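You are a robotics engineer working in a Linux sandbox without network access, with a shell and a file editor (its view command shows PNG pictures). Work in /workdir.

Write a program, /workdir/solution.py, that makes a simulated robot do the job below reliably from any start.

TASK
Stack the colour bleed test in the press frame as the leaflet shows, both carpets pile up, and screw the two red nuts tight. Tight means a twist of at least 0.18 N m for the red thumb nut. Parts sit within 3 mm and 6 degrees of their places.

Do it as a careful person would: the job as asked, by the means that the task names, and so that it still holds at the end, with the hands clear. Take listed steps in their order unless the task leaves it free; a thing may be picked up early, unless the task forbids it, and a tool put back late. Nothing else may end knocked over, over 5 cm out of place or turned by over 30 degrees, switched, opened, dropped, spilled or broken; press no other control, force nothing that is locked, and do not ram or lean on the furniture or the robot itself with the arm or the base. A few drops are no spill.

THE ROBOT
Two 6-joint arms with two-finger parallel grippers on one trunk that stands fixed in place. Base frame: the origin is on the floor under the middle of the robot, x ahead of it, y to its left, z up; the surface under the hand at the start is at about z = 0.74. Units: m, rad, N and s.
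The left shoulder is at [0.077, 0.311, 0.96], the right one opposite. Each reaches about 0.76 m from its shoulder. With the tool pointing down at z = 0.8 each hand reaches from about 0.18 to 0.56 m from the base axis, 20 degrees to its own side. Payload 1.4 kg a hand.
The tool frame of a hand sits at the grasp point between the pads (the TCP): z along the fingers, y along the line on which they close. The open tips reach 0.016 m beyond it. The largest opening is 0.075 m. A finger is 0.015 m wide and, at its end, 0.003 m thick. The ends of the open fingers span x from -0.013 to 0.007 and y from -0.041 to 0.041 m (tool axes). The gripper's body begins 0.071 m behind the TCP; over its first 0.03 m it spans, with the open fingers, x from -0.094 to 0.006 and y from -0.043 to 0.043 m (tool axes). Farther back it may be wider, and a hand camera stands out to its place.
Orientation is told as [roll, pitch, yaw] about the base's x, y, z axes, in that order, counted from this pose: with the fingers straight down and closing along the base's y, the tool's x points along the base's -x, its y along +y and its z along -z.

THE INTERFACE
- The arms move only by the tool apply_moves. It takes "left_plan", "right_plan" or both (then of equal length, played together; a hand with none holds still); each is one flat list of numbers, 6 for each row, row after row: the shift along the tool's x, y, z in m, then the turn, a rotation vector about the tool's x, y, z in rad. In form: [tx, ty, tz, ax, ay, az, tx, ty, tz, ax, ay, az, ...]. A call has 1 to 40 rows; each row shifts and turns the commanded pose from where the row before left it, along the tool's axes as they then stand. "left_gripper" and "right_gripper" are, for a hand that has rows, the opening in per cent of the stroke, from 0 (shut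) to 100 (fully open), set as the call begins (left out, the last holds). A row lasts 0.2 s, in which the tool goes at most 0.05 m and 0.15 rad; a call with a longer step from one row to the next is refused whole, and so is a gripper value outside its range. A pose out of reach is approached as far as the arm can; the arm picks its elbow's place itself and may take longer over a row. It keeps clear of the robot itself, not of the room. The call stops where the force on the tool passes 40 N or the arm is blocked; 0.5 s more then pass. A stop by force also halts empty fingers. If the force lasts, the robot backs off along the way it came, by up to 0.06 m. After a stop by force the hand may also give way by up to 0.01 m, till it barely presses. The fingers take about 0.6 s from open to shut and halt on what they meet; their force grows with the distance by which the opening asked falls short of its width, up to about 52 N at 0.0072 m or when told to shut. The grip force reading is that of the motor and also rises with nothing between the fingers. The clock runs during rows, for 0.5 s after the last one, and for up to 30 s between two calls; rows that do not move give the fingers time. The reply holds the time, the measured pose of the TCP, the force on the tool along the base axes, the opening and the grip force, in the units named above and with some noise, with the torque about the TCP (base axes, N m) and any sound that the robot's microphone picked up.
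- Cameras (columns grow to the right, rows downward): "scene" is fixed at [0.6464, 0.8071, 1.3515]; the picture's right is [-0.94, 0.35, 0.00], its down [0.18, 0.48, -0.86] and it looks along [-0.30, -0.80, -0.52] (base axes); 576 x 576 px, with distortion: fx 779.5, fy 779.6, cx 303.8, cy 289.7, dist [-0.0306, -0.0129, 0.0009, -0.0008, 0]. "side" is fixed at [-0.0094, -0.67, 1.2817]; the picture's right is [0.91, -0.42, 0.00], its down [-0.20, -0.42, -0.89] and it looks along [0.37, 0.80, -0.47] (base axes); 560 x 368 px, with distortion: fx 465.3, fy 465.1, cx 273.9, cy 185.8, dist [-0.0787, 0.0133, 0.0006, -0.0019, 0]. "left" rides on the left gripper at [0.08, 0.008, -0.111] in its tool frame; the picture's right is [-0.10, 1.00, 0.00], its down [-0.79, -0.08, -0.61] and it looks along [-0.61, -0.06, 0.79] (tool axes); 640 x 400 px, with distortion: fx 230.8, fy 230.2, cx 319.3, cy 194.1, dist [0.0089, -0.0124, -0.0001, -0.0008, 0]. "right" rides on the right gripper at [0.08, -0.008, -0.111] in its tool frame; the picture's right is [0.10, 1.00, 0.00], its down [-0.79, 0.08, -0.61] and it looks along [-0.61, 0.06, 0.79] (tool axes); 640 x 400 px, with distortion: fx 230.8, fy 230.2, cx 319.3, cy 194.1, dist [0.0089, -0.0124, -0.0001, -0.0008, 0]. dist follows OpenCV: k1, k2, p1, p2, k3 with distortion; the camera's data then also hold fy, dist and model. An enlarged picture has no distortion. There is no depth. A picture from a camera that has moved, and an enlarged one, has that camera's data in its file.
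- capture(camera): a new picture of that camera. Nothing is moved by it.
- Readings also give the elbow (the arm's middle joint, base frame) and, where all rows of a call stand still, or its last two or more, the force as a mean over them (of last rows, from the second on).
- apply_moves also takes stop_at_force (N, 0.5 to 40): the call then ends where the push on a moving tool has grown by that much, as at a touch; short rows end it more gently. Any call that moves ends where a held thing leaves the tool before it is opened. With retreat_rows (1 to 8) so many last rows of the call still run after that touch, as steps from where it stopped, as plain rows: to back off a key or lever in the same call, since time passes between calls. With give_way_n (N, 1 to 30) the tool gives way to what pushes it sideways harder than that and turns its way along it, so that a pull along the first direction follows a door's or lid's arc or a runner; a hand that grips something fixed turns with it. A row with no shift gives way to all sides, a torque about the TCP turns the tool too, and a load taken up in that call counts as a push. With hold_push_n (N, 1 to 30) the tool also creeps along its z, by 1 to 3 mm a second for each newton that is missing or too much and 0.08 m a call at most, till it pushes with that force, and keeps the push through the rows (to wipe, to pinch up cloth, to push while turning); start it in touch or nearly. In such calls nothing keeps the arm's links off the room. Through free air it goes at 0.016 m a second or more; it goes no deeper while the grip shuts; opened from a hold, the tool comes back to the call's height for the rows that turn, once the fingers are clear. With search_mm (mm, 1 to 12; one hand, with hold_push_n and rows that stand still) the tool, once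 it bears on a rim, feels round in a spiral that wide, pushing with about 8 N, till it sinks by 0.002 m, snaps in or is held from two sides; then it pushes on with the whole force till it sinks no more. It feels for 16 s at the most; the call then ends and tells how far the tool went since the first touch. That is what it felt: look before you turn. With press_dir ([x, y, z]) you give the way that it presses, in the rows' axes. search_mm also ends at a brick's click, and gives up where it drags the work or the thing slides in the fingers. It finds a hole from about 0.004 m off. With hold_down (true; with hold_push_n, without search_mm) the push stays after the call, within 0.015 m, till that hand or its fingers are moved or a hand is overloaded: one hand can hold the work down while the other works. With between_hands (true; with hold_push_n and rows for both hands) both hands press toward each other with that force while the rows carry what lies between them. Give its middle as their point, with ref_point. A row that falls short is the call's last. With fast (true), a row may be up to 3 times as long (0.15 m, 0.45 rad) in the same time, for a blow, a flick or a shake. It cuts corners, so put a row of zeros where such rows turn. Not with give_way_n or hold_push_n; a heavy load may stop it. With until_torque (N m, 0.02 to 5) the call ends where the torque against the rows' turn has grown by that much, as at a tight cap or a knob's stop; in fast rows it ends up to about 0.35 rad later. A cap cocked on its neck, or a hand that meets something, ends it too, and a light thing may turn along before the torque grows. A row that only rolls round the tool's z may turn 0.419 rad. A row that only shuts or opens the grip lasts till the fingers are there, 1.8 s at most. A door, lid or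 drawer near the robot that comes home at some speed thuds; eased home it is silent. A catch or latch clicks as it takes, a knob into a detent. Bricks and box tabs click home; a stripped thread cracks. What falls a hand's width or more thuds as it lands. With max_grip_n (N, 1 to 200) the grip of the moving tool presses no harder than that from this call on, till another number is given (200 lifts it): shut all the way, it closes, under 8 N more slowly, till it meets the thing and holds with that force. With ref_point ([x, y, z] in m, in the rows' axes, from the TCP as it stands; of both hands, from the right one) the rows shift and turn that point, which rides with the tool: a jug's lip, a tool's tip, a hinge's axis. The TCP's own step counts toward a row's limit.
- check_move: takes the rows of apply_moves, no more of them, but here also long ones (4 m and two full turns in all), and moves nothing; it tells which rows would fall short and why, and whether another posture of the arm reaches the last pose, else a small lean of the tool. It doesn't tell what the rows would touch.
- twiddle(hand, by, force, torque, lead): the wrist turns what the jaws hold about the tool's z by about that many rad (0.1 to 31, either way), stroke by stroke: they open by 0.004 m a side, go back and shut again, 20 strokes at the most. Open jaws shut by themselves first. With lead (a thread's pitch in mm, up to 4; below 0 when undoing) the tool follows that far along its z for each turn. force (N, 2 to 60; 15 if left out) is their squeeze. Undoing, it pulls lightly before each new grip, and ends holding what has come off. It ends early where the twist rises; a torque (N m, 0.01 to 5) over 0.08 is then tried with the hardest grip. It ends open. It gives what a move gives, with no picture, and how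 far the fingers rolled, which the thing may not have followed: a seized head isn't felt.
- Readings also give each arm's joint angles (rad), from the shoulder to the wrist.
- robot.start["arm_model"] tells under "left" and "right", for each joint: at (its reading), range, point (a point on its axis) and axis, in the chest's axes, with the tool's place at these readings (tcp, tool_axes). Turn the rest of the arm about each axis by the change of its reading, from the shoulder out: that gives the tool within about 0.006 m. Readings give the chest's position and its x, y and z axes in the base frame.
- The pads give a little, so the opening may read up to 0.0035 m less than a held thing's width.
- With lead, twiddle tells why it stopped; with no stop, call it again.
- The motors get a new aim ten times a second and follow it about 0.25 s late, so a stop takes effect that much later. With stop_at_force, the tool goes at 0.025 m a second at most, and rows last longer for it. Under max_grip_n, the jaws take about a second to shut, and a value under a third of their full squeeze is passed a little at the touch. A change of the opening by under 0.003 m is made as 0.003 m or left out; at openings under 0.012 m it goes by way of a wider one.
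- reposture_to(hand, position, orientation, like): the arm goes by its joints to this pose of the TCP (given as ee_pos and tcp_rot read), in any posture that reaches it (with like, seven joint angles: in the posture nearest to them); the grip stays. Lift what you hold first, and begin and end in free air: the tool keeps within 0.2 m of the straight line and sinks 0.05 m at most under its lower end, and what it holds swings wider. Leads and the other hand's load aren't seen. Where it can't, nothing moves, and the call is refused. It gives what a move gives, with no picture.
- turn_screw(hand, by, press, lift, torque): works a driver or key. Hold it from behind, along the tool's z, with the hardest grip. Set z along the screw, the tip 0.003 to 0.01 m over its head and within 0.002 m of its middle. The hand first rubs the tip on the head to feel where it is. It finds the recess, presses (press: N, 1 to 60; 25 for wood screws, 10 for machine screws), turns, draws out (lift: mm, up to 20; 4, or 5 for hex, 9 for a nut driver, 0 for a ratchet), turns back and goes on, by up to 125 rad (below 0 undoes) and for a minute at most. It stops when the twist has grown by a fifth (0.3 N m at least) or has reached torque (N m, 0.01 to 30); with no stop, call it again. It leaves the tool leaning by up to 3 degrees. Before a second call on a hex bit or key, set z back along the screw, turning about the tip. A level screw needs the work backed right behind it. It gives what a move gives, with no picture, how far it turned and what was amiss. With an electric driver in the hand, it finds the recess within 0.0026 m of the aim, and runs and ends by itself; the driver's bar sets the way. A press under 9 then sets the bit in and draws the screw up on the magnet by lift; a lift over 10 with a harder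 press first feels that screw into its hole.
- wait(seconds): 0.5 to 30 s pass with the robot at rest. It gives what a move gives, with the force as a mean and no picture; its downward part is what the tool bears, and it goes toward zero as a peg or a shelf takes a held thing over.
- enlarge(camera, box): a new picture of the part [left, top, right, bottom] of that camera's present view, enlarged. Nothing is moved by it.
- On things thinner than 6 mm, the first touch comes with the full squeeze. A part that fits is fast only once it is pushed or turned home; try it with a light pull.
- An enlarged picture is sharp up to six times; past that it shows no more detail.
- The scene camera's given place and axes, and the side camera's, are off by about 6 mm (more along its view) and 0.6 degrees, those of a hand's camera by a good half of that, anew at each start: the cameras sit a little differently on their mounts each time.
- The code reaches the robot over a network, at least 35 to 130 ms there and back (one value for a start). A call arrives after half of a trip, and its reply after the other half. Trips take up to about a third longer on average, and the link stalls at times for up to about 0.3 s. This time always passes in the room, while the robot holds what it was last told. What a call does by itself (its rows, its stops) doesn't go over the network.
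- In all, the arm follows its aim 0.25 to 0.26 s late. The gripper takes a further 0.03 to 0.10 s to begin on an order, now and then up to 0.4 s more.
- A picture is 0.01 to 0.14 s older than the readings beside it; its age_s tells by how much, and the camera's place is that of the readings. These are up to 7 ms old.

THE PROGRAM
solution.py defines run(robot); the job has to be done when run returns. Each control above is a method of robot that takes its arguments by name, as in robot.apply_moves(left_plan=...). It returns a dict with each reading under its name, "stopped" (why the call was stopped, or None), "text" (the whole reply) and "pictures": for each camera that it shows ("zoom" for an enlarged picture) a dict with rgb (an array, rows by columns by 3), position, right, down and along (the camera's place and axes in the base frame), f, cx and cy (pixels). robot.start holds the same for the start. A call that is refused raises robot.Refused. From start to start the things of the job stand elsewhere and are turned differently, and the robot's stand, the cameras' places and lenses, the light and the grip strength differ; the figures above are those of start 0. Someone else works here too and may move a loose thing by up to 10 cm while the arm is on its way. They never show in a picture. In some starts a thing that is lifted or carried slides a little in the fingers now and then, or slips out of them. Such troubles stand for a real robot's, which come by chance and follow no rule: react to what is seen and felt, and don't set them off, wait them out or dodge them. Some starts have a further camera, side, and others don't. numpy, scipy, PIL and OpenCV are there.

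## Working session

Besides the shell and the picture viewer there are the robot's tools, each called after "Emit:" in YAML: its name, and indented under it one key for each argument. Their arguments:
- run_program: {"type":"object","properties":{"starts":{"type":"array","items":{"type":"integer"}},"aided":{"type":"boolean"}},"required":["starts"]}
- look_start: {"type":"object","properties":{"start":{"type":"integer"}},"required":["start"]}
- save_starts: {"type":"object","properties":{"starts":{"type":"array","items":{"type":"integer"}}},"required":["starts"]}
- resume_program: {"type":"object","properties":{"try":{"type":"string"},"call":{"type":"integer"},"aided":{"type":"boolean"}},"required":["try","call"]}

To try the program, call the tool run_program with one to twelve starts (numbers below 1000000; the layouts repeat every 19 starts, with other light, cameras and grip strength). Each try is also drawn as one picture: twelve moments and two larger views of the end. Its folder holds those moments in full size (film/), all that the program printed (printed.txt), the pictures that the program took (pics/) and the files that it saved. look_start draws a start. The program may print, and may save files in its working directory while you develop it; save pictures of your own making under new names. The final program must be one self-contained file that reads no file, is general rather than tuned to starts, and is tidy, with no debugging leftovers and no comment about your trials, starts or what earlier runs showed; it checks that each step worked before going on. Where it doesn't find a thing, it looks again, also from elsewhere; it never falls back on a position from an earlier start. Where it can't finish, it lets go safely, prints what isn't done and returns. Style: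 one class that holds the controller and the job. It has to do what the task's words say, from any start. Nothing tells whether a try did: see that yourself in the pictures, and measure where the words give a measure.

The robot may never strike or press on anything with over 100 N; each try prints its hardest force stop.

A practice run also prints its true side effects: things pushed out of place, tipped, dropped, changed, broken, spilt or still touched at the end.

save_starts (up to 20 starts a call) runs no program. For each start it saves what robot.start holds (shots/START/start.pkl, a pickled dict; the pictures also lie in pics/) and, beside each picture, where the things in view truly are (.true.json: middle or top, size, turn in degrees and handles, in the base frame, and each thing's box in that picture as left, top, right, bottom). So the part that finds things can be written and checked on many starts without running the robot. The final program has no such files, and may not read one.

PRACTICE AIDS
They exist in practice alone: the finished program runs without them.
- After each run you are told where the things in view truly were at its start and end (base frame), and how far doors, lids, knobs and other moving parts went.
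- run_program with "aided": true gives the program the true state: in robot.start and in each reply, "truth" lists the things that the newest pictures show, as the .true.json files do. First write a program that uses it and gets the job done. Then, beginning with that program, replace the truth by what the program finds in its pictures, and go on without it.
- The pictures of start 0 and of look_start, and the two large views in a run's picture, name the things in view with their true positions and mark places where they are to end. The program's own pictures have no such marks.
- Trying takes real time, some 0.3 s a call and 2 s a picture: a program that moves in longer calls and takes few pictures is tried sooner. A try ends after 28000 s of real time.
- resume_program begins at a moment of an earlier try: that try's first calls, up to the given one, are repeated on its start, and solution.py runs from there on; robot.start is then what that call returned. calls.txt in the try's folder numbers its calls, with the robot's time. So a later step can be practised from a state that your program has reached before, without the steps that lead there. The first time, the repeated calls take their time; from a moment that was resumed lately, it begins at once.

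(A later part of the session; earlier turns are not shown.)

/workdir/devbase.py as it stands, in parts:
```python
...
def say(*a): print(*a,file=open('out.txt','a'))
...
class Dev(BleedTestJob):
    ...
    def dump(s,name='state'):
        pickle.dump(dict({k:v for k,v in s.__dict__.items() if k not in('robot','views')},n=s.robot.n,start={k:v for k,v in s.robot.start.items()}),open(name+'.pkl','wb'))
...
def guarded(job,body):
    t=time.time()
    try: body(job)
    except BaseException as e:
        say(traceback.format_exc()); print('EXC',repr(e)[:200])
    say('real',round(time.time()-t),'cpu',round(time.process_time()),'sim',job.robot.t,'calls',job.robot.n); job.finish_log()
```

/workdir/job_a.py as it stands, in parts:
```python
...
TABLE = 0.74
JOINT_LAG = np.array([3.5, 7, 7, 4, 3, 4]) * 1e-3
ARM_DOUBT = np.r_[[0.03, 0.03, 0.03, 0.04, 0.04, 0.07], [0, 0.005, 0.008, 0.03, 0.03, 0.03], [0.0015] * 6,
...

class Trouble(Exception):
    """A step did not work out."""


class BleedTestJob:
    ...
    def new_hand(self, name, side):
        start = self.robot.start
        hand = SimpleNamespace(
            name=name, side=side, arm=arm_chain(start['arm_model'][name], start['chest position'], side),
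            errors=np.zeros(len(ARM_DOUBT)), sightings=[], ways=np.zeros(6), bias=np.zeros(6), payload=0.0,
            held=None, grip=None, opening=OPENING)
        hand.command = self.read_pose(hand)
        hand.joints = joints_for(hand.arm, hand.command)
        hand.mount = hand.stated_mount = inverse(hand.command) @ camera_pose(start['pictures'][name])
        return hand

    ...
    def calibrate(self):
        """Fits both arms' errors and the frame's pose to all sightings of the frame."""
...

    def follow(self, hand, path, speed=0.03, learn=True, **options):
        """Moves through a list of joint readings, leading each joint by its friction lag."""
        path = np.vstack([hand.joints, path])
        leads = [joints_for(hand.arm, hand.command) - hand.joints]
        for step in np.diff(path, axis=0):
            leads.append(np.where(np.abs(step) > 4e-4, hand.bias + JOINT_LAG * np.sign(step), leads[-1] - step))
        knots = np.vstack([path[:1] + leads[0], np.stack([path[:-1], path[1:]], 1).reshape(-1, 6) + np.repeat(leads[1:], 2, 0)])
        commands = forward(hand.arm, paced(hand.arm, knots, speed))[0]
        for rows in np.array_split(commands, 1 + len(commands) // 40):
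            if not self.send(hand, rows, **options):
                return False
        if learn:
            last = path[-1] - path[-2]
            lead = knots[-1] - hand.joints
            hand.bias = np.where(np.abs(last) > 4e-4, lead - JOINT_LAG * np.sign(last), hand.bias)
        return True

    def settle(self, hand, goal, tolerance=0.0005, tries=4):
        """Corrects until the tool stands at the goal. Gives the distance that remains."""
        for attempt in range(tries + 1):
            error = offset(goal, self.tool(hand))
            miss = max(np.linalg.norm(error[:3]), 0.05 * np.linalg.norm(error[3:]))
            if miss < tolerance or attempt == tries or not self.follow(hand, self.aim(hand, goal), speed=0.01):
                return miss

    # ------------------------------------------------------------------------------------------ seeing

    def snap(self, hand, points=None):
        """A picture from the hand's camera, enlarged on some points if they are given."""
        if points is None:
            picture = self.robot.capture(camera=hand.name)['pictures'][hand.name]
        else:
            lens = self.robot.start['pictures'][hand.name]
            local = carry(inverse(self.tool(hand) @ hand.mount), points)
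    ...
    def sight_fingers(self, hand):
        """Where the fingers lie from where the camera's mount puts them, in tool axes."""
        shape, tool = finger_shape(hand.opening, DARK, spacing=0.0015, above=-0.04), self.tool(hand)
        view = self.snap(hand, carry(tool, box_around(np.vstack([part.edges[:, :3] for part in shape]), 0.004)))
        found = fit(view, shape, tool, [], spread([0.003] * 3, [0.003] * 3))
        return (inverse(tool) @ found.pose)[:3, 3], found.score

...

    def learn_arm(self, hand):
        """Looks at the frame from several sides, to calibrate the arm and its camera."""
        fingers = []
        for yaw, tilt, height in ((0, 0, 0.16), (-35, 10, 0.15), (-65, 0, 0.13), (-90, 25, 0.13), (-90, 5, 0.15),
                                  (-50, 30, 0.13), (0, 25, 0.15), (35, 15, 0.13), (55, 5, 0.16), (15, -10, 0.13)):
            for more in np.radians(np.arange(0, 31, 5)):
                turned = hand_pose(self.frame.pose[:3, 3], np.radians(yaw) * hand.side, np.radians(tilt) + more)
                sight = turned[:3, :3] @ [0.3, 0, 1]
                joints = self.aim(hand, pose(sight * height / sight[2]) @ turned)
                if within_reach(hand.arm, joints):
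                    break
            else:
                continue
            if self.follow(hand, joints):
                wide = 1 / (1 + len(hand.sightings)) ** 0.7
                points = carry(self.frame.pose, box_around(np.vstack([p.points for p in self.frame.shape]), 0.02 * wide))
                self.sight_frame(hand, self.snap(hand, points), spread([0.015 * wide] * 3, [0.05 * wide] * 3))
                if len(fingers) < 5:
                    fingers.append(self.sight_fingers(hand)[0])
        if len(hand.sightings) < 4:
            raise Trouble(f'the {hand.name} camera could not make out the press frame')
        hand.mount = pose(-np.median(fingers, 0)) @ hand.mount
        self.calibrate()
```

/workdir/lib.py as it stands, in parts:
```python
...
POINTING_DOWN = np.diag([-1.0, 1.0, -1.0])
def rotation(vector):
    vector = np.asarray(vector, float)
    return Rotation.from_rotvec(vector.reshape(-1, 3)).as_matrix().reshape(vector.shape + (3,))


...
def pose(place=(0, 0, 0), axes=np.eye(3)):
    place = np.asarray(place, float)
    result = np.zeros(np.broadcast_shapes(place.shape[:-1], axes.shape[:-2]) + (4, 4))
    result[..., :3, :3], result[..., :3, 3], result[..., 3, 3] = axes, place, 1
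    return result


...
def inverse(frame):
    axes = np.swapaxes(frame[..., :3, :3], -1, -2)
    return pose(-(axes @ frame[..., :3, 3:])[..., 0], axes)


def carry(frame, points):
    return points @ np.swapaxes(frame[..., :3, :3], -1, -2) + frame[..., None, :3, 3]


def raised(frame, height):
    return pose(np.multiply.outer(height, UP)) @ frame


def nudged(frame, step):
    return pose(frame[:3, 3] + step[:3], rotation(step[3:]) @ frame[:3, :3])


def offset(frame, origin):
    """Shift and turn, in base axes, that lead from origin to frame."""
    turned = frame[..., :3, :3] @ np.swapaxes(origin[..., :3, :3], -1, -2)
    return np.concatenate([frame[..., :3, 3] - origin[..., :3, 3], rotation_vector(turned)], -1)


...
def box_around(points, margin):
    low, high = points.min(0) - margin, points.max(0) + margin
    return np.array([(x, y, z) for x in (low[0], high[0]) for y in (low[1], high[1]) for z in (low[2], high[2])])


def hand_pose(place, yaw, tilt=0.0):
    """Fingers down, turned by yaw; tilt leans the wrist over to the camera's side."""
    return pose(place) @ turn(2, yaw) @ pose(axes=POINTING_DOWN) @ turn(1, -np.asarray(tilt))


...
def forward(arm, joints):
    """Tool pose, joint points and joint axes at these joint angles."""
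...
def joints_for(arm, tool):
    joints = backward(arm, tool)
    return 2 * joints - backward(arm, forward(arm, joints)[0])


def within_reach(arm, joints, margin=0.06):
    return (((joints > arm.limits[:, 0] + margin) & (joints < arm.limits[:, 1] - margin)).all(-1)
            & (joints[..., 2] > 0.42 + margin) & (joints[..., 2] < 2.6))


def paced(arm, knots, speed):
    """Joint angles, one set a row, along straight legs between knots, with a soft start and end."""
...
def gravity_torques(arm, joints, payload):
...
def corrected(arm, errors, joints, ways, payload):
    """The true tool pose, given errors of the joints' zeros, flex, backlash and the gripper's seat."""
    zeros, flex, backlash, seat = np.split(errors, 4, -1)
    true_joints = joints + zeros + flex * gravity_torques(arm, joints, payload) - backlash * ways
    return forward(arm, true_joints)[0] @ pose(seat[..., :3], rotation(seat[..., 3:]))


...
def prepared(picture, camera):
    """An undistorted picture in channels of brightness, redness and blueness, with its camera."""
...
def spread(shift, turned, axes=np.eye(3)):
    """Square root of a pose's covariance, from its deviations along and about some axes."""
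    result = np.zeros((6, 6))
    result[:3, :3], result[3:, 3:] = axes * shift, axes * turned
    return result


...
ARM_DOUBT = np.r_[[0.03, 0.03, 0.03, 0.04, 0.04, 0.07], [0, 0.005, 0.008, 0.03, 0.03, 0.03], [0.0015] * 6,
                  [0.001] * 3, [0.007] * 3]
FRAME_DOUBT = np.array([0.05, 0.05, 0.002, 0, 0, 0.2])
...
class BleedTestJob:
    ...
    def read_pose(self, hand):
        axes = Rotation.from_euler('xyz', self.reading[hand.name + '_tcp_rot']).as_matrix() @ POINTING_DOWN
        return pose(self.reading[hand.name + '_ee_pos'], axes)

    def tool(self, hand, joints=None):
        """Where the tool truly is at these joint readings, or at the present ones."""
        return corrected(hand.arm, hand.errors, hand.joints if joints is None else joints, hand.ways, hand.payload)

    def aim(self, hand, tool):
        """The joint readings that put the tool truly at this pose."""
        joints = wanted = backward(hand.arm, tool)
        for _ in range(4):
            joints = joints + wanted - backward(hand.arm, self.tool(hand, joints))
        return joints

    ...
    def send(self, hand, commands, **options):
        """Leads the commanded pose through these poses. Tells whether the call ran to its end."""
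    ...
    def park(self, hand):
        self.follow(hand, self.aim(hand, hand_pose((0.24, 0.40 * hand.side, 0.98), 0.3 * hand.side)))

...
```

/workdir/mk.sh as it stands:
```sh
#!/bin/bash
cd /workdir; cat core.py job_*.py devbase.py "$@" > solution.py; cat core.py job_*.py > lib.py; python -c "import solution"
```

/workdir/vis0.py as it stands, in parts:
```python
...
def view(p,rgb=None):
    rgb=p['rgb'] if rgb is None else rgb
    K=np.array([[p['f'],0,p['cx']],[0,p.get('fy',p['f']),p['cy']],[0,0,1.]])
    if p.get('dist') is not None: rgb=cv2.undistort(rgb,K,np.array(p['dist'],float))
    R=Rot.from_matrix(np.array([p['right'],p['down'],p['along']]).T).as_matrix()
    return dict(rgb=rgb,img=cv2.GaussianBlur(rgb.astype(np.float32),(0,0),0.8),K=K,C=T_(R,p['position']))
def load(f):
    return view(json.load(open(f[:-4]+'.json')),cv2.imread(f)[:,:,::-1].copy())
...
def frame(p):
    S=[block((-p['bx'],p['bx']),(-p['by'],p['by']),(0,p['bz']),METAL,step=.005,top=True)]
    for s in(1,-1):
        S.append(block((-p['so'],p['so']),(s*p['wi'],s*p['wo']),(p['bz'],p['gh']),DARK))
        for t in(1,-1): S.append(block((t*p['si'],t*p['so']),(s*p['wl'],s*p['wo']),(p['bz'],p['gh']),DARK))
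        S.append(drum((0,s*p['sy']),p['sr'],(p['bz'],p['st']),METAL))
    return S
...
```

```bash
cd /workdir && cat > e5.py <<'E'
def body(s):
    h=s.hands[1]; s.park(s.hands[0]); rng=np.random.default_rng(0); out={}
    LAG=np.array([3,4.5,4,2.5,4.5,4.5])*1e-3
    def go(knots,speed=.01):
        c=forward(h.arm,paced(h.arm,np.array([joints_for(h.arm,h.command)]+list(knots)),speed))[0]; s.send(h,c)
    def J(T): return joints_for(h.arm,T)
    for trial in range(6):
        G=hand_pose((.38+.02*trial,-.1+.03*trial,.86),1.5,.3+.04*trial); d=np.r_[rng.normal(0,.002,3),rng.normal(0,.008,3)]
        for mode in 'ABC':
            go([J(raised(G,.05))+.05,J(raised(G,.03)),J(G)],.03)
            goal=nudged(s.read_pose(h),d); E=[]
            down=np.sign(J(raised(G,-.01))-J(G)); down[[0,4,5]]=-1; ways=down.copy()
            for i in range(5):
                e=offset(goal,s.read_pose(h)); gain=1 if i<1 else .8
                e[3:]*=1 if i<1 else .5
                new=J(nudged(h.command,e*gain))
                if mode=='A': go([new])
                if mode=='B': go([new-.018*down,new],.003)
                if mode=='C':
                    step=new-J(h.command); w=np.where(abs(step)>.0015,np.sign(step),ways); go([new+(w-ways)*LAG*.6]); ways=w
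                E.append(offset(s.read_pose(h),goal))
            new=J(raised(h.command,-.008)); w=np.where([0,1,1,1,0,0],down,ways)
            go([new+(mode=='C')*(w-ways)*LAG*.6],.003); E.append(offset(s.read_pose(h),raised(goal,-.008)))
            out.setdefault(mode,[]).append(E)
    pickle.dump(out,open('servo.pkl','wb'))
def run(robot): guarded(Dev(robot),body)
E
./mk.sh e5.py
```

```text
(no output)
```

Emit:
run_program:
  starts: [2,5]
  aided: true

```text
start 2: the program ran to its end; ended at 198 s after 127 calls; force stops 0; side effects: none; picture: runs/009_start2/film.png
truly, at the start (base frame, m): red carpet specimen middle [0.46, 0.141, 0.757], turned -93.0 degrees; white felt pad middle [0.534, 0.134, 0.755], turned -92.0 degrees; amber divider plate middle [0.556, -0.298, 0.755], turned -70.0 degrees; blue carpet specimen middle [0.487, -0.326, 0.757], turned -66.0 degrees; white felt pad middle [0.609, 0.128, 0.755], turned -97.0 degrees; pressure bar middle [0.331, -0.094, 0.754], turned -65.0 degrees; press load middle [0.587, -0.043, 0.771], turned 83.0 degrees; red thumb nut middle [0.364, -0.301, 0.75], turned 0.0 degrees; red thumb nut middle [0.402, -0.225, 0.75], turned 11.0 degrees; press frame middle [0.485, -0.075, 0.783], turned -90.0 degrees; specimen rest middle [0.521, -0.312, 0.746], turned -68.0 degrees; specimen rest middle [0.534, 0.134, 0.746], turned -95.0 degrees; blue tube plug middle [0.326, 0.353, 0.747], turned 1.0 degrees; blue tube plug middle [0.406, 0.353, 0.747], turned 1.0 degrees
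truly, at the end (base frame, m): red carpet specimen middle [0.46, 0.141, 0.757], turned -93.0 degrees; white felt pad middle [0.534, 0.134, 0.755], turned -92.0 degrees; amber divider plate middle [0.556, -0.298, 0.755], turned -70.0 degrees; blue carpet specimen middle [0.487, -0.326, 0.757], turned -66.0 degrees; white felt pad middle [0.609, 0.128, 0.755], turned -97.0 degrees; pressure bar middle [0.331, -0.094, 0.754], turned -65.0 degrees; press load middle [0.587, -0.043, 0.771], turned 83.0 degrees; red thumb nut middle [0.364, -0.301, 0.75], turned 0.0 degrees; red thumb nut middle [0.402, -0.225, 0.75], turned 11.0 degrees; specimen rest middle [0.534, 0.134, 0.746], turned -95.0 degrees; press frame middle [0.485, -0.075, 0.783], turned -90.0 degrees; blue tube plug middle [0.326, 0.353, 0.747], turned 1.0 degrees; green tube plug middle [0.286, 0.533, 0.747], turned 1.0 degrees; blue tube plug middle [0.406, 0.353, 0.747], turned 1.0 degrees; green tube plug middle [0.366, 0.533, 0.747], turned 1.0 degrees; leaflet middle [0.783, -0.099, 0.873], turned -85.0 degrees

start 5: the program ran to its end; ended at 206 s after 127 calls; force stops 0; side effects: none; picture: runs/009_start5/film.png
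truly, at the start (base frame, m): red carpet specimen middle [0.236, 0.162, 0.757], turned -96.0 degrees; white felt pad middle [0.31, 0.152, 0.755], turned -95.0 degrees; amber divider plate middle [0.481, -0.234, 0.755], turned -85.0 degrees; blue carpet specimen middle [0.406, -0.243, 0.757], turned -81.0 degrees; white felt pad middle [0.384, 0.141, 0.755], turned -100.0 degrees; pressure bar middle [0.236, -0.072, 0.754], turned -127.0 degrees; press load middle [0.3, -0.294, 0.771], turned 138.0 degrees; red thumb nut middle [0.482, 0.014, 0.75], turned -19.0 degrees; red thumb nut middle [0.319, -0.216, 0.75], turned 109.0 degrees; specimen rest middle [0.31, 0.152, 0.746], turned -98.0 degrees; specimen rest middle [0.443, -0.239, 0.746], turned -83.0 degrees; press frame middle [0.385, -0.025, 0.783], turned -90.0 degrees; leaflet middle [0.635, -0.043, 0.873], turned -89.0 degrees; blue tube plug middle [0.306, 0.403, 0.747], turned 1.0 degrees; blue tube plug middle [0.226, 0.403, 0.747], turned 1.0 degrees
truly, at the end (base frame, m): red carpet specimen middle [0.236, 0.162, 0.757], turned -96.0 degrees; white felt pad middle [0.31, 0.152, 0.755], turned -95.0 degrees; amber divider plate middle [0.481, -0.234, 0.755], turned -85.0 degrees; blue carpet specimen middle [0.406, -0.243, 0.757], turned -81.0 degrees; white felt pad middle [0.384, 0.141, 0.755], turned -100.0 degrees; pressure bar middle [0.236, -0.072, 0.754], turned -127.0 degrees; press load middle [0.3, -0.294, 0.771], turned 138.0 degrees; red thumb nut middle [0.482, 0.014, 0.75], turned -19.0 degrees; red thumb nut middle [0.319, -0.216, 0.75], turned 109.0 degrees; press frame middle [0.385, -0.025, 0.783], turned -90.0 degrees; leaflet middle [0.635, -0.043, 0.873], turned -89.0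 degrees; specimen rest middle [0.31, 0.152, 0.746], turned -98.0 degrees; blue tube plug middle [0.226, 0.403, 0.747], turned 1.0 degrees; blue tube plug middle [0.306, 0.403, 0.747], turned 1.0 degrees; green tube plug middle [0.266, 0.583, 0.747], turned 1.0 degrees; green tube plug middle [0.186, 0.583, 0.747], turned 1.0 degrees
```

```bash
cd /workdir && tail -n2 runs/009*/out.txt; python - <<'E'
import pickle,glob,numpy as np
np.set_printoptions(precision=2,suppress=True,linewidth=200)
D=[pickle.load(open(f,'rb')) for f in glob.glob('runs/009*/servo.pkl')]
for m in 'ABC':
    E=np.concatenate([d[m] for d in D])*1e3
    print(m); print(np.sqrt((E**2).mean(0)))
E
```

```text
==> runs/009_start2/out.txt <==
real 116 cpu 1 sim 198.2 calls 127

==> runs/009_start5/out.txt <==
real 118 cpu 1 sim 205.7 calls 127
A
[[1.28 1.21 3.26 5.7  7.2  3.6 ]
 [0.92 0.99 2.35 5.2  5.63 3.48]
 [0.97 0.62 1.74 4.23 6.32 2.57]
 [0.61 0.36 1.09 1.85 3.96 2.77]
 [0.36 0.64 0.82 1.63 3.07 3.  ]
 [1.43 0.87 4.44 4.48 4.64 2.1 ]]
B
[[1.09 1.04 2.31 1.45 6.05 3.09]
 [0.75 0.8  1.89 2.67 4.32 3.93]
 [0.73 0.75 1.24 2.58 2.58 3.61]
 [0.66 0.53 1.14 2.48 3.23 2.52]
 [0.93 0.85 0.82 2.01 3.08 2.78]
 [0.73 0.99 1.43 2.63 2.26 2.57]]
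C
[[0.91 1.33 2.25 5.27 4.78 3.26]
 [0.86 0.7  1.29 4.15 3.94 3.13]
 [0.69 0.93 1.3  2.05 2.59 3.28]
 [0.61 0.66 1.09 2.34 2.79 1.98]
 [0.68 0.75 1.59 2.44 2.51 1.98]
 [1.05 0.87 2.58 3.38 5.14 1.57]]
```

```bash
cd /workdir
cat > dv.py <<'E'
import json,pickle,glob,sys,time
import lib
from lib import *
np.set_printoptions(precision=4,suppress=True,linewidth=200)
def loadpic(f):
    p=json.load(open(f[:-4]+'.json')); p['rgb']=cv2.imread(f)[:,:,::-1].copy(); return p
def rpose(r,h): return pose(r[h+'_ee_pos'],Rotation.from_euler('xyz',r[h+'_tcp_rot']).as_matrix()@POINTING_DOWN)
def dots(v,line,im=None,k=1,col=None):
    if im is None: im=cv2.resize(v.rgb,None,fx=k,fy=k,interpolation=cv2.INTER_CUBIC)
    for i,u in enumerate(line.spots):
        c=col or ((0,255,0) if not hasattr(line,'support') or line.support[i]>.5 else (255,0,255))
        cv2.circle(im,tuple((((u+.5)*k-.5)*16).astype(int)),12,c,-1,cv2.LINE_AA,4)
    return im
def label(im,t):
    im=np.ascontiguousarray(im); cv2.putText(im,str(t),(3,14),0,.5,(0,0,0),3); cv2.putText(im,str(t),(3,14),0,.5,(255,255,0),1); return im
def sheet(ims,out='/workdir/view/a.png',cols=3,scale=1):
    h=max(i.shape[0] for i in ims);w=max(i.shape[1] for i in ims)
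    M=np.zeros((h*((len(ims)+cols-1)//cols),w*cols,3),np.uint8)
    for k,i in enumerate(ims): M[k//cols*h:k//cols*h+i.shape[0],k%cols*w:k%cols*w+i.shape[1]]=i
    if scale!=1: M=cv2.resize(M,None,fx=scale,fy=scale,interpolation=cv2.INTER_AREA)
    cv2.imwrite(out,M[:,:,::-1])
def views(run): return pickle.load(open(run+'/views.pkl','rb'))
def toview(d,camera=None):
    v=prepared(dict(rgb=cv2.imdecode(d['jpg'],1),f=d['focal'][0],fy=d['focal'][1],cx=d['centre'][0],cy=d['centre'][1]),d['camera'] if camera is None else camera); return v
def jobof(run,name='state'):
    j=BleedTestJob.__new__(BleedTestJob); j.__dict__.update(pickle.load(open(f'{run}/{name}.pkl','rb'))); return j
E
rm -f view/a.png; python - <<'E'
from dv import *
ims=[label(toview(d).rgb,(s,d['hand'],d['tool'][:3,3].round(2))) for s in(15,12) for d in views(f'runs/006_start{s}') if d['full']]
sheet(ims[:12],cols=3,scale=.75)
E
```

```text
(no output)
```

View /workdir/view/a.png

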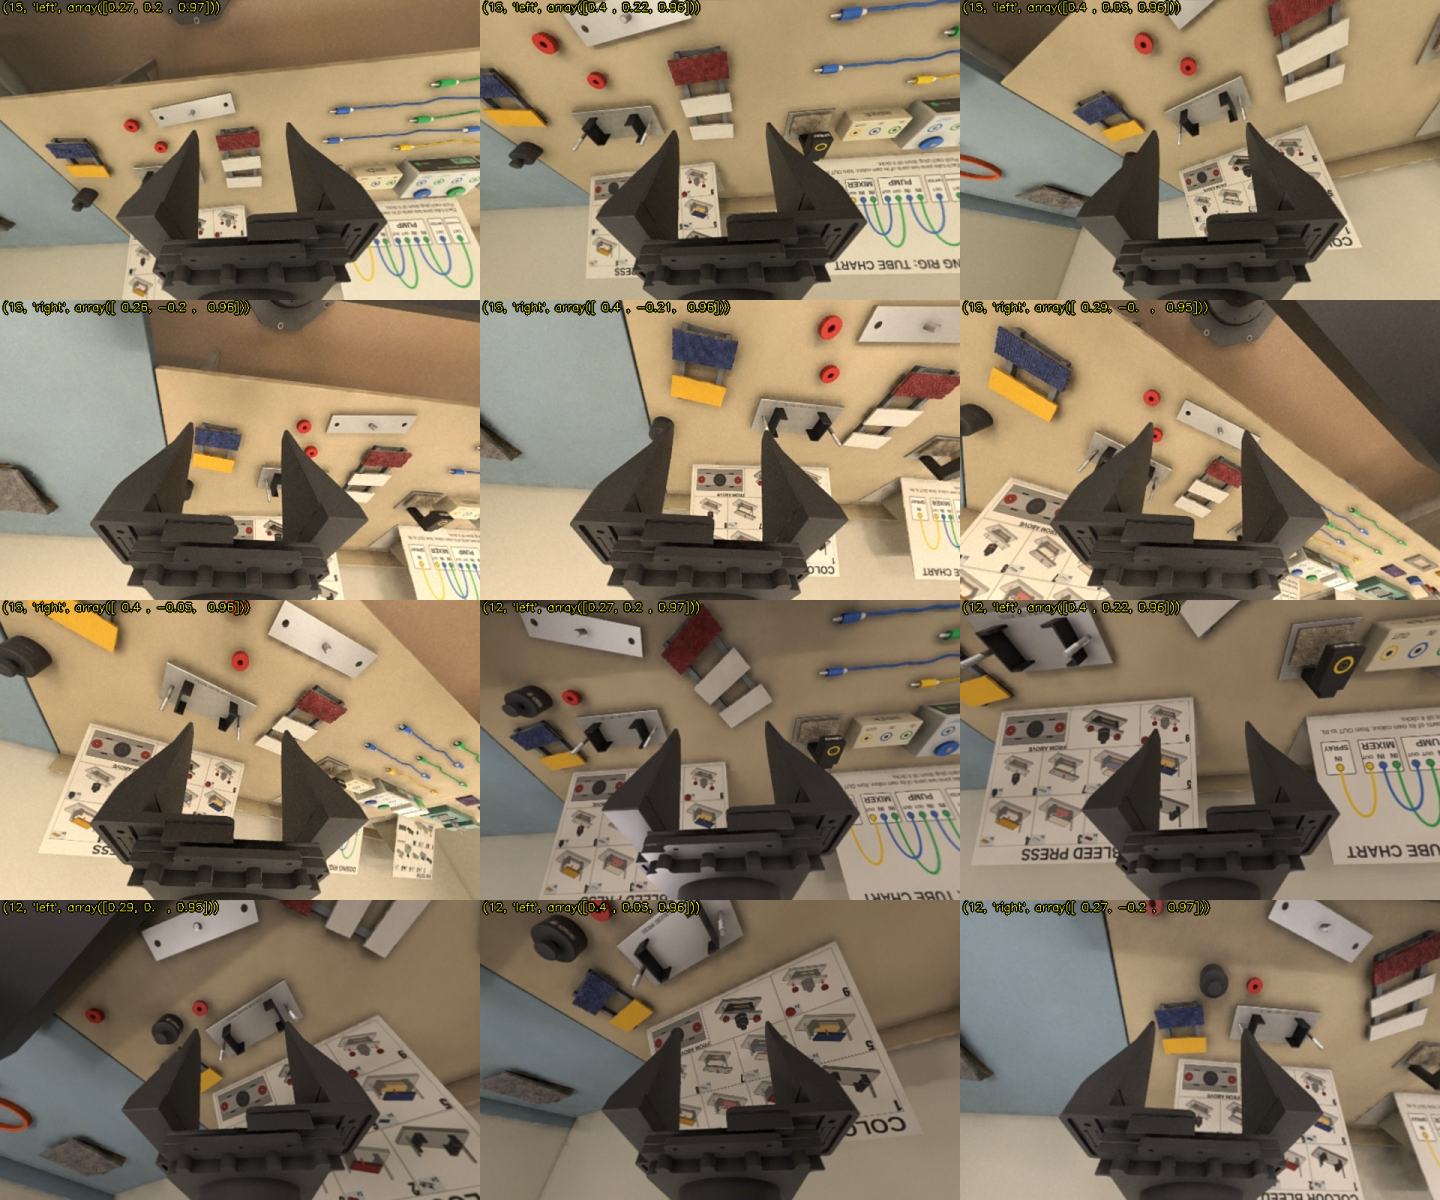

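```bash
cd /workdir && cat > t10.py <<'E'
from dv import *
class R: start=pickle.load(open('/workdir/shots/0/start.pkl','rb'))
j=BleedTestJob(R)
def plan(hand,F,views):
    out=[]
    for yaw,tilt,height,aside in views:
        for more in np.radians(np.arange(0,31,5)):
            turned=hand_pose(F[:3,3],np.radians(yaw)*hand.side,np.radians(tilt)+more)
            sight=turned[:3,:3]@[.3,aside*hand.side,1]; q=j.aim(hand,pose(sight*height/sight[2])@turned)
            if within_reach(hand.arm,q): out.append(q); break
    return np.array(out)
def post(views,F):
    doubt=np.r_[FRAME_DOUBT,ARM_DOUBT,ARM_DOUBT]; n=24; E=1e-3*np.eye(55,54,-1)*doubt; rows=[]; cnt=[]
    for i,h in enumerate(j.hands):
        q=plan(h,F,views); cnt.append(len(q)); ways=np.sign(np.diff(q,axis=0,prepend=q[:1]*0)); C=forward(h.arm,q)[0]
        d=np.linalg.norm(C[:,:3,3]-F[:3,3],axis=1)[:,None]/.15
        f=corrected(h.arm,E[:,None,6+i*n:6+(i+1)*n],q,ways,0.)@inverse(C)@F
        fr=pose(F[:3,3]+E[:,:3],rotation(E[:,3:6]))
        r=offset(f,fr[:,None])/np.array([.0005]*3+[.004]*3)/np.maximum(d,1); rows.append((r[1:]-r[0]).reshape(54,-1)/1e-3)
    S=np.hstack(rows); cov=np.linalg.inv(S@S.T+np.eye(54)); return cnt,(np.sqrt(np.diag(cov))*doubt*1e3)[[0,1,2,5]].round(1)
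A=[(0,0,.16,0),(-35,10,.15,0),(-65,0,.13,0),(-90,25,.13,0),(-90,5,.15,0),(-50,30,.13,0),(0,25,.15,0),(35,15,.13,0),(55,5,.16,0),(15,-10,.13,0)]
B=[(0,0,.18,0),(0,5,.18,.9),(0,10,.18,-.8),(-90,25,.13,0),(-90,5,.17,.6),(-90,15,.16,-.5),(-45,35,.17,0),(40,15,.15,0),(-45,-10,.14,0),(20,30,.17,.7)]
C=[(0,0,.2,0),(0,5,.19,1.1),(-10,10,.19,-1.),(-90,30,.18,0),(-90,5,.18,.9),(-90,15,.13,0),(-45,35,.17,0),(45,15,.17,-.6),(-45,-10,.14,0),(30,25,.17,.9)]
for F in(pose([.385,.025,.74]),pose([.48,-.075,.74]),pose([.535,-.025,.74])):
    print([post(v,F) for v in(A,B,C)])
for v in(B,C): print(forward(j.hands[0].arm,plan(j.hands[0],pose([.385,.025,.74]),v))[0][:,:3,3].round(2).tolist())
E
python t10.py
```

```text
[([10, 10], array([1.1, 1.2, 1.5, 5. ])), ([10, 8], array([1.1, 1.3, 1.4, 3.5])), ([8, 8], array([1.1, 1.5, 1.5, 3.6]))]
[([7, 10], array([1.3, 1.8, 1.7, 7.6])), ([5, 10], array([1.2, 1.9, 1.6, 4.5])), ([7, 8], array([1.1, 1.7, 1.6, 3.6]))]
[([7, 8], array([1.3, 1.9, 1.8, 9.1])), ([5, 6], array([1.4, 2.2, 1.8, 4.9])), ([7, 8], array([1.1, 1.7, 1.7, 3.7]))]
[[0.42, 0.03, 0.92], [0.36, -0.13, 0.92], [0.41, 0.16, 0.92], [0.38, 0.04, 0.87], [0.29, -0.01, 0.91], [0.46, 0.02, 0.9], [0.35, 0.06, 0.91], [0.39, 0.03, 0.89], [0.41, 0.0, 0.88], [0.39, -0.1, 0.91]]
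[[0.41, 0.02, 0.94], [0.44, 0.2, 0.93], [0.38, 0.07, 0.92], [0.23, -0.01, 0.92], [0.39, 0.02, 0.87], [0.35, 0.06, 0.91], [0.32, 0.1, 0.91], [0.41, 0.0, 0.88]]
```

```bash
cd /workdir && cat > t11.py <<'E'
from dv import *
from scipy.optimize import least_squares
import copy
TR={0:(.385,.025),2:(.485,-.075),12:(.385,-.025),15:(.535,-.025)}
def model(arm,x,q,w,pl):
    a=copy.copy(arm); a.points=arm.points.copy(); a.tool=arm.tool.copy()
    z,f,b,seat,base,ln,gain=np.split(x,[6,12,18,24,30,33])
    for i,l in zip((2,3,4),ln): a.points[i:,2]+=l; a.tool[2,3]+=l
    qq=q+z+f*gravity_torques(arm,q,pl)-b*w+gain*(q-[.4,.7,1.3,.8,1.5,0])
    p=arm.points[0]
    return pose(p+base[:3],rotation(base[3:]))@pose(-p)@forward(a,qq)[0]@pose(seat[:3],rotation(seat[3:]))
def go(j,F,sig,free):
    n=len(sig); D=np.r_[FRAME_DOUBT*free,sig,sig]
    def res(u,show=False):
        x=u*D; out=[]
        for i,h in enumerate(j.hands):
            q,w,pl,seen,W=map(np.array,zip(*h.sightings))
            r=offset(model(h.arm,x[6+i*n:6+(i+1)*n],q,w,pl)@h.mount@seen,nudged(F,x[:6]))
            out.append(r if show else (W@r[...,None]).ravel())
        return np.vstack(out) if show else np.r_[np.concatenate(out),u]
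    u=np.zeros(len(D))
    for it in range(3):
        r=res(u); J=np.array([(res(u+1e-3*e)-r)/1e-3 if D[k] else np.r_[np.zeros(len(r)-len(D)),e] for k,e in enumerate(np.eye(len(D)))]).T; u-=np.linalg.lstsq(J,r,rcond=None)[0]
    return u*D,(res(u)**2).sum(),np.sqrt((res(u,True)**2).mean(0))*1e3
if __name__=='__main__':
  np.set_printoptions(precision=1)
  for s in TR:
    j=jobof(f'runs/006_start{s}'); F=pose([*TR[s],.74]); print(s)
    base=np.r_[ARM_DOUBT,np.zeros(15)]
    for name,ch in[('base',{}),('seat',{(18,21):.005}),('bshift',{(24,27):.005}),('btilt',{(27,29):.02}),('len',{(30,33):.003}),('gain',{(33,39):.02})]:
        sig=base.copy()
        for (a,b),v in ch.items(): sig[a:b]=v
        x,c,r=go(j,F,sig,1); x0,c0,r0=go(j,F,sig,0)
        print('  ',name,x[[0,1,2,5]]*1e3,round(c),'fixed',round(c0),r0,*[(x0[6+a:6+b]*1e3,x0[45+a:45+b]*1e3) for a,b in (ch or [(0,6)])])
E
python t11.py | sed 's/array//g'
```

```text
0
   base [-2.5 14.6 -1.1 36.2] 97 fixed 300 [0.5 0.5 0.4 7.4 5.7 2.2] (([  -6.2,   77.8,  -48.6,   46.3,   22.2, -109.2]), ([  6.8, -60.5,  21.1, -42. ,  -1.2,  43.9]))
   seat [-2.7 15.1 -1.7 37.7] 94 fixed 268 [0.5 0.5 0.4 6.5 4.9 2.4] (([-1.7, -0.8, -5.4]), ([0.6, 0.2, 6.3]))
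   bshift [-0.7 12.5 -0.2 31. ] 93 fixed 101 [0.3 0.3 0.3 2.1 3.  1.6] (([10.3, -5.7,  0.6]), ([-10.4,  -0.5,   1. ]))
   btilt [-2.7 14.4 -1.  34.4] 85 fixed 276 [0.5 0.5 0.4 6.7 5.2 2.2] (([12.7,  9.7]), ([  9.6, -29. ]))
   len [-2.  16.1 -0.8 39.1] 95 fixed 151 [0.4 0.4 0.4 3.5 3.7 1.8] (([6.7, 4.2, 1.7]), ([-2.8, -4.5,  1.4]))
   gain [-0.9 15.  -0.2 36.7] 87 fixed 178 [0.4 0.3 0.5 5.7 3.7 2.4] (([-26.4, -28.7,  25.6,  11.8,  -6.2,   0.6]), ([ 12.3,   9.4, -23.7, -21. , -15. ,   1.5]))
2
   base [ 1.8  2.4 -0.7  9.3] 77 fixed 85 [0.3 0.4 0.6 3.3 3.6 1.8] (([ 4.8,  9.1,  2.3,  0.2, 21.6, 62.4]), ([  5.4, -15.1,  22.6,  -7.4,  14. ,  15.2]))
   seat [ 1.9  2.5 -0.5 10.4] 77 fixed 83 [0.3 0.4 0.6 3.2 3.4 1.9] (([-0.4, -0.4, -1. ]), ([0.3, 0.2, 2. ]))
   bshift [ 1.4  3.  -0.2 11.1] 76 fixed 77 [0.3 0.3 0.6 3.1 3.3 1.9] (([ 1.6,  0.9, -0.7]), ([-3.5, -0.3,  2.4]))
   btilt [ 1.9  2.3 -0.7  7.9] 72 fixed 79 [0.3 0.3 0.5 3.2 3.3 2. ] (([ 1.6, -7.8]), ([ -4.2, -11. ]))
   len [ 2.2  3.8 -0.7 11.9] 76 fixed 79 [0.3 0.3 0.6 3.1 3.2 1.9] (([ 0.6, -0.2,  2.6]), ([-1.1, -1.2, -0.4]))
   gain [2.5 1.9 0.4 8.7] 70 fixed 77 [0.3 0.3 0.5 3.3 3.5 1.7] (([-11.1,  -3.1,   6.8,  -4.4,  -8.7,  -0.1]), ([ 9.2, 10.1, -4.5, -7.1, -3.9,  1. ]))
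12
   base [-15.2  -0.2  -0.3  -2.7] 98 fixed 409 [0.5 0.6 0.5 9.  5.2 2.1] (([-21.1,  92.1, -53.9,  77.1,  32.6, -33.3]), ([ -26.3,   79.8, -103.3,   61.1,    7. ,  -32.1]))
   seat [-15.4   0.4  -1.1  -1.4] 96 fixed 354 [0.5 0.6 0.5 7.9 4.4 2.4] (([-1.3, -1.5, -6.4]), ([-1.5,  1.7, -8.3]))
   bshift [-14.7   0.6  -0.   -1.2] 98 fixed 113 [0.3 0.4 0.4 1.8 3.2 1.6] (([12.3, -2.7, -0.4]), ([13.9,  0.6,  2.3]))
   btilt [-15.3  -0.1  -0.   -4. ] 78 fixed 378 [0.5 0.6 0.5 7.7 5.5 2.2] (([25.5, 20.5]), ([-22.3,   8.7]))
   len [-16.4   1.2  -0.7  -0.9] 93 fixed 189 [0.3 0.4 0.5 4.3 4.2 1.9] (([5.2, 4.6, 0.6]), ([7.9, 3.4, 1.9]))
   gain [-14.9  -0.3   0.2  -3.2] 88 fixed 233 [0.3 0.4 0.5 7.2 2.9 2.6] (([-25.8, -31.1,  26.7,  15.1,   4.1,  -0. ]), ([-14.9, -41.4,  23.6,  -5.4,  -4.2,   0.5]))
15
   base [ -0.4  -7.6  -0.3 -18.9] 42 fixed 67 [0.2 0.3 0.3 3.7 3.4 1.9] (([  9.3, -14. ,  14.6,  -9. ,  25.6,  55.6]), ([ -7.6,  23.7, -11.3,  19.3,   6.7,  30.4]))
   seat [ -0.5  -6.1   0.2 -16. ] 40 fixed 50 [0.2 0.3 0.3 3.2 2.8 1.9] (([ 3.2, -0.5,  2.4]), ([-2.7,  0.2, -4.4]))
   bshift [ -0.6  -4.8  -0.2 -12.9] 42 fixed 42 [0.2 0.3 0.3 2.8 2.9 1.7] (([-3.6,  1.4, -0.5]), ([ 4.2, -0.4,  1.8]))
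   btilt [ -0.5  -7.4  -0.2 -18.4] 38 fixed 59 [0.2 0.3 0.2 3.4 3.  1.9] (([-10.1, -21.4]), ([-15.5,   9.1]))
   len [ -0.6  -5.   -0.3 -14.3] 40 fixed 42 [0.2 0.3 0.3 2.8 2.8 1.7] (([-1.6, -2. ,  1.4]), ([2.6, 1. , 1.6]))
   gain [  0.4  -8.3  -0.2 -18.6] 40 fixed 55 [0.2 0.3 0.3 3.3 3.  1.8] (([ -1.9,  -4.6, -12.2,  -4. ,  -7.8,   1.6]), ([ 5.2, -2.2, 13.2,  1.8,  5.5, -2.3]))
```

```bash
cd /workdir
python - <<'E'
s=open('job_a.py').read()
a=s.index("    def follow("); b=s.index("    # ------------------------------------------------------------------------------------------ seeing")
s=s[:a]+'''    def follow(self, hand, path, speed=0.03, **options):
        """Moves through a list of joint readings, allowing for the sag under the payload."""
        path = np.atleast_2d(path)
        sag = (gravity_torques(hand.arm, path, hand.payload) - gravity_torques(hand.arm, path, 0.0)) / JOINT_STIFFNESS
        knots = np.vstack([joints_for(hand.arm, hand.command), path - sag])
        commands = forward(hand.arm, paced(hand.arm, knots, speed))[0]
        hand.goal = self.tool(hand, path[-1])
        return all(self.send(hand, rows, **options) for rows in np.array_split(commands, 1 + len(commands) // 40))

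    def step(self, hand, goal, gain=0.8, speed=0.01, **options):
        """Moves straight to a near goal, making up for a share of the lag behind the last goal."""
        change = offset(goal, hand.goal) + gain * offset(hand.goal, self.tool(hand))
        joints = joints_for(hand.arm, hand.command)
        end = joints + self.aim(hand, nudged(self.tool(hand), change)) - hand.joints
        hand.goal = goal
        return self.send(hand, forward(hand.arm, paced(hand.arm, np.array([joints, end]), speed))[0], **options)

    def settle(self, hand, goal, tolerance=0.001, tries=4):
        """Corrects until the tool stands at the goal, and tells whether it does."""
        for attempt in range(tries + 1):
            error = offset(goal, self.tool(hand))
            if max(np.linalg.norm(error[:3]), 0.05 * np.linalg.norm(error[3:])) < tolerance:
                return True
            if attempt == tries or not self.step(hand, goal, gain=1.0):
                return False

'''+s[b:]
s=s.replace("JOINT_LAG = np.array([3.5, 7, 7, 4, 3, 4]) * 1e-3","JOINT_STIFFNESS = np.array([80.0, 80, 80, 40, 20, 20])")
s=s.replace(", bias=np.zeros(6)","").replace("hand.command = self.read_pose(hand)\n        hand.joints","hand.command = hand.goal = self.read_pose(hand)\n        hand.joints")
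a=s.index("    def learn_arm(")
s=s[:a]+'''    def station(self, hand, place, yaw, tilt, sight=(0, 0, 0)):
        """Goes where the tool's point `sight` lies at a place, leaning over further if the reach needs it."""
        for more in range(0, 31, 5):
            turned = hand_pose(place, np.radians(yaw) * hand.side, np.radians(tilt + more))
            away = turned[:3, :3] @ [sight[0], sight[1] * hand.side, 1]
            joints = self.aim(hand, pose(away * sight[2] / away[2]) @ turned)
            if within_reach(hand.arm, joints):
                return self.follow(hand, joints)
        return False

    def learn_from_frame(self, hand):
        wide = 1 / (1 + len(hand.sightings)) ** 0.7
        points = carry(self.frame.pose, box_around(np.vstack([part.points for part in self.frame.shape]), 0.02 * wide))
        self.sight_frame(hand, self.snap(hand, points), spread([0.015 * wide] * 3, [0.05 * wide] * 3))

    def learn_arm(self, hand):
        """Looks at the frame from several sides, to calibrate the arm and its camera."""
        fingers = []
        for yaw, tilt, aside, height in FRAME_VIEWS:
            if self.station(hand, self.frame.pose[:3, 3], yaw, tilt, (0.3, aside, height)):
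                self.learn_from_frame(hand)
                if len(fingers) < 3:
                    fingers.append(self.sight_fingers(hand)[0])
        if len(hand.sightings) < 4:
            raise Trouble(f'the {hand.name} camera could not make out the press frame')
        hand.mount = pose(-np.median(fingers, 0)) @ hand.mount
        self.calibrate()
'''
s=s.replace("\n\nclass Trouble",'''FRAME_VIEWS = [(0, 0, 0, 0.17), (40, 15, 0, 0.16), (20, 25, 0.7, 0.18), (-10, 10, -0.8, 0.18), (-45, -10, 0, 0.14),
               (-45, 35, 0, 0.16), (-90, 5, 0.6, 0.17), (-90, 30, 0, 0.17), (-90, 15, 0, 0.13)]
TABLE_VIEWS = [(0.30, 0.18, 0.94, 0, -8), (0.42, 0.20, 0.96, 0, 10), (0.37, 0.02, 0.95, -70, 15), (0.33, 0.24, 0.95, -90, 5)]


class Trouble''')
open('job_a.py','w').write(s)
E
cat > e4.py <<'E'
class X(Dev):
    def sight_frame(s,hand,view,doubt):
        before=s.frame.pose; m=super().sight_frame(hand,view,doubt)
        say('frame',hand.name,view.n,round(m.score,2),(offset(m.pose,before)*1e3).round(1),'drift',(s.views[-1]['drift']*1e3).round(1)); return m
def body(s):
    T=[t for t in s.robot.start['truth'] if t['name']=='press frame'][0]
    s.frame_guess=s.frame.pose=pose([*T['centre'][:2],TABLE])
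    for h in s.hands: s.park(h)
    for h in s.hands:
        s.learn_arm(h); s.tag='survey'
        for x,y,z,yaw,tilt in TABLE_VIEWS:
            if s.station(h,(x,y*h.side,z),yaw,tilt): s.snap(h)
            else: say('skip',x,y)
        s.tag=''; s.park(h)
    for h in s.hands: say(h.name,len(h.sightings),(h.errors*1e3).round(1))
    s.dump()
def run(robot): guarded(X(robot),body)
E
./mk.sh e4.py
```

```text
(no output)
```

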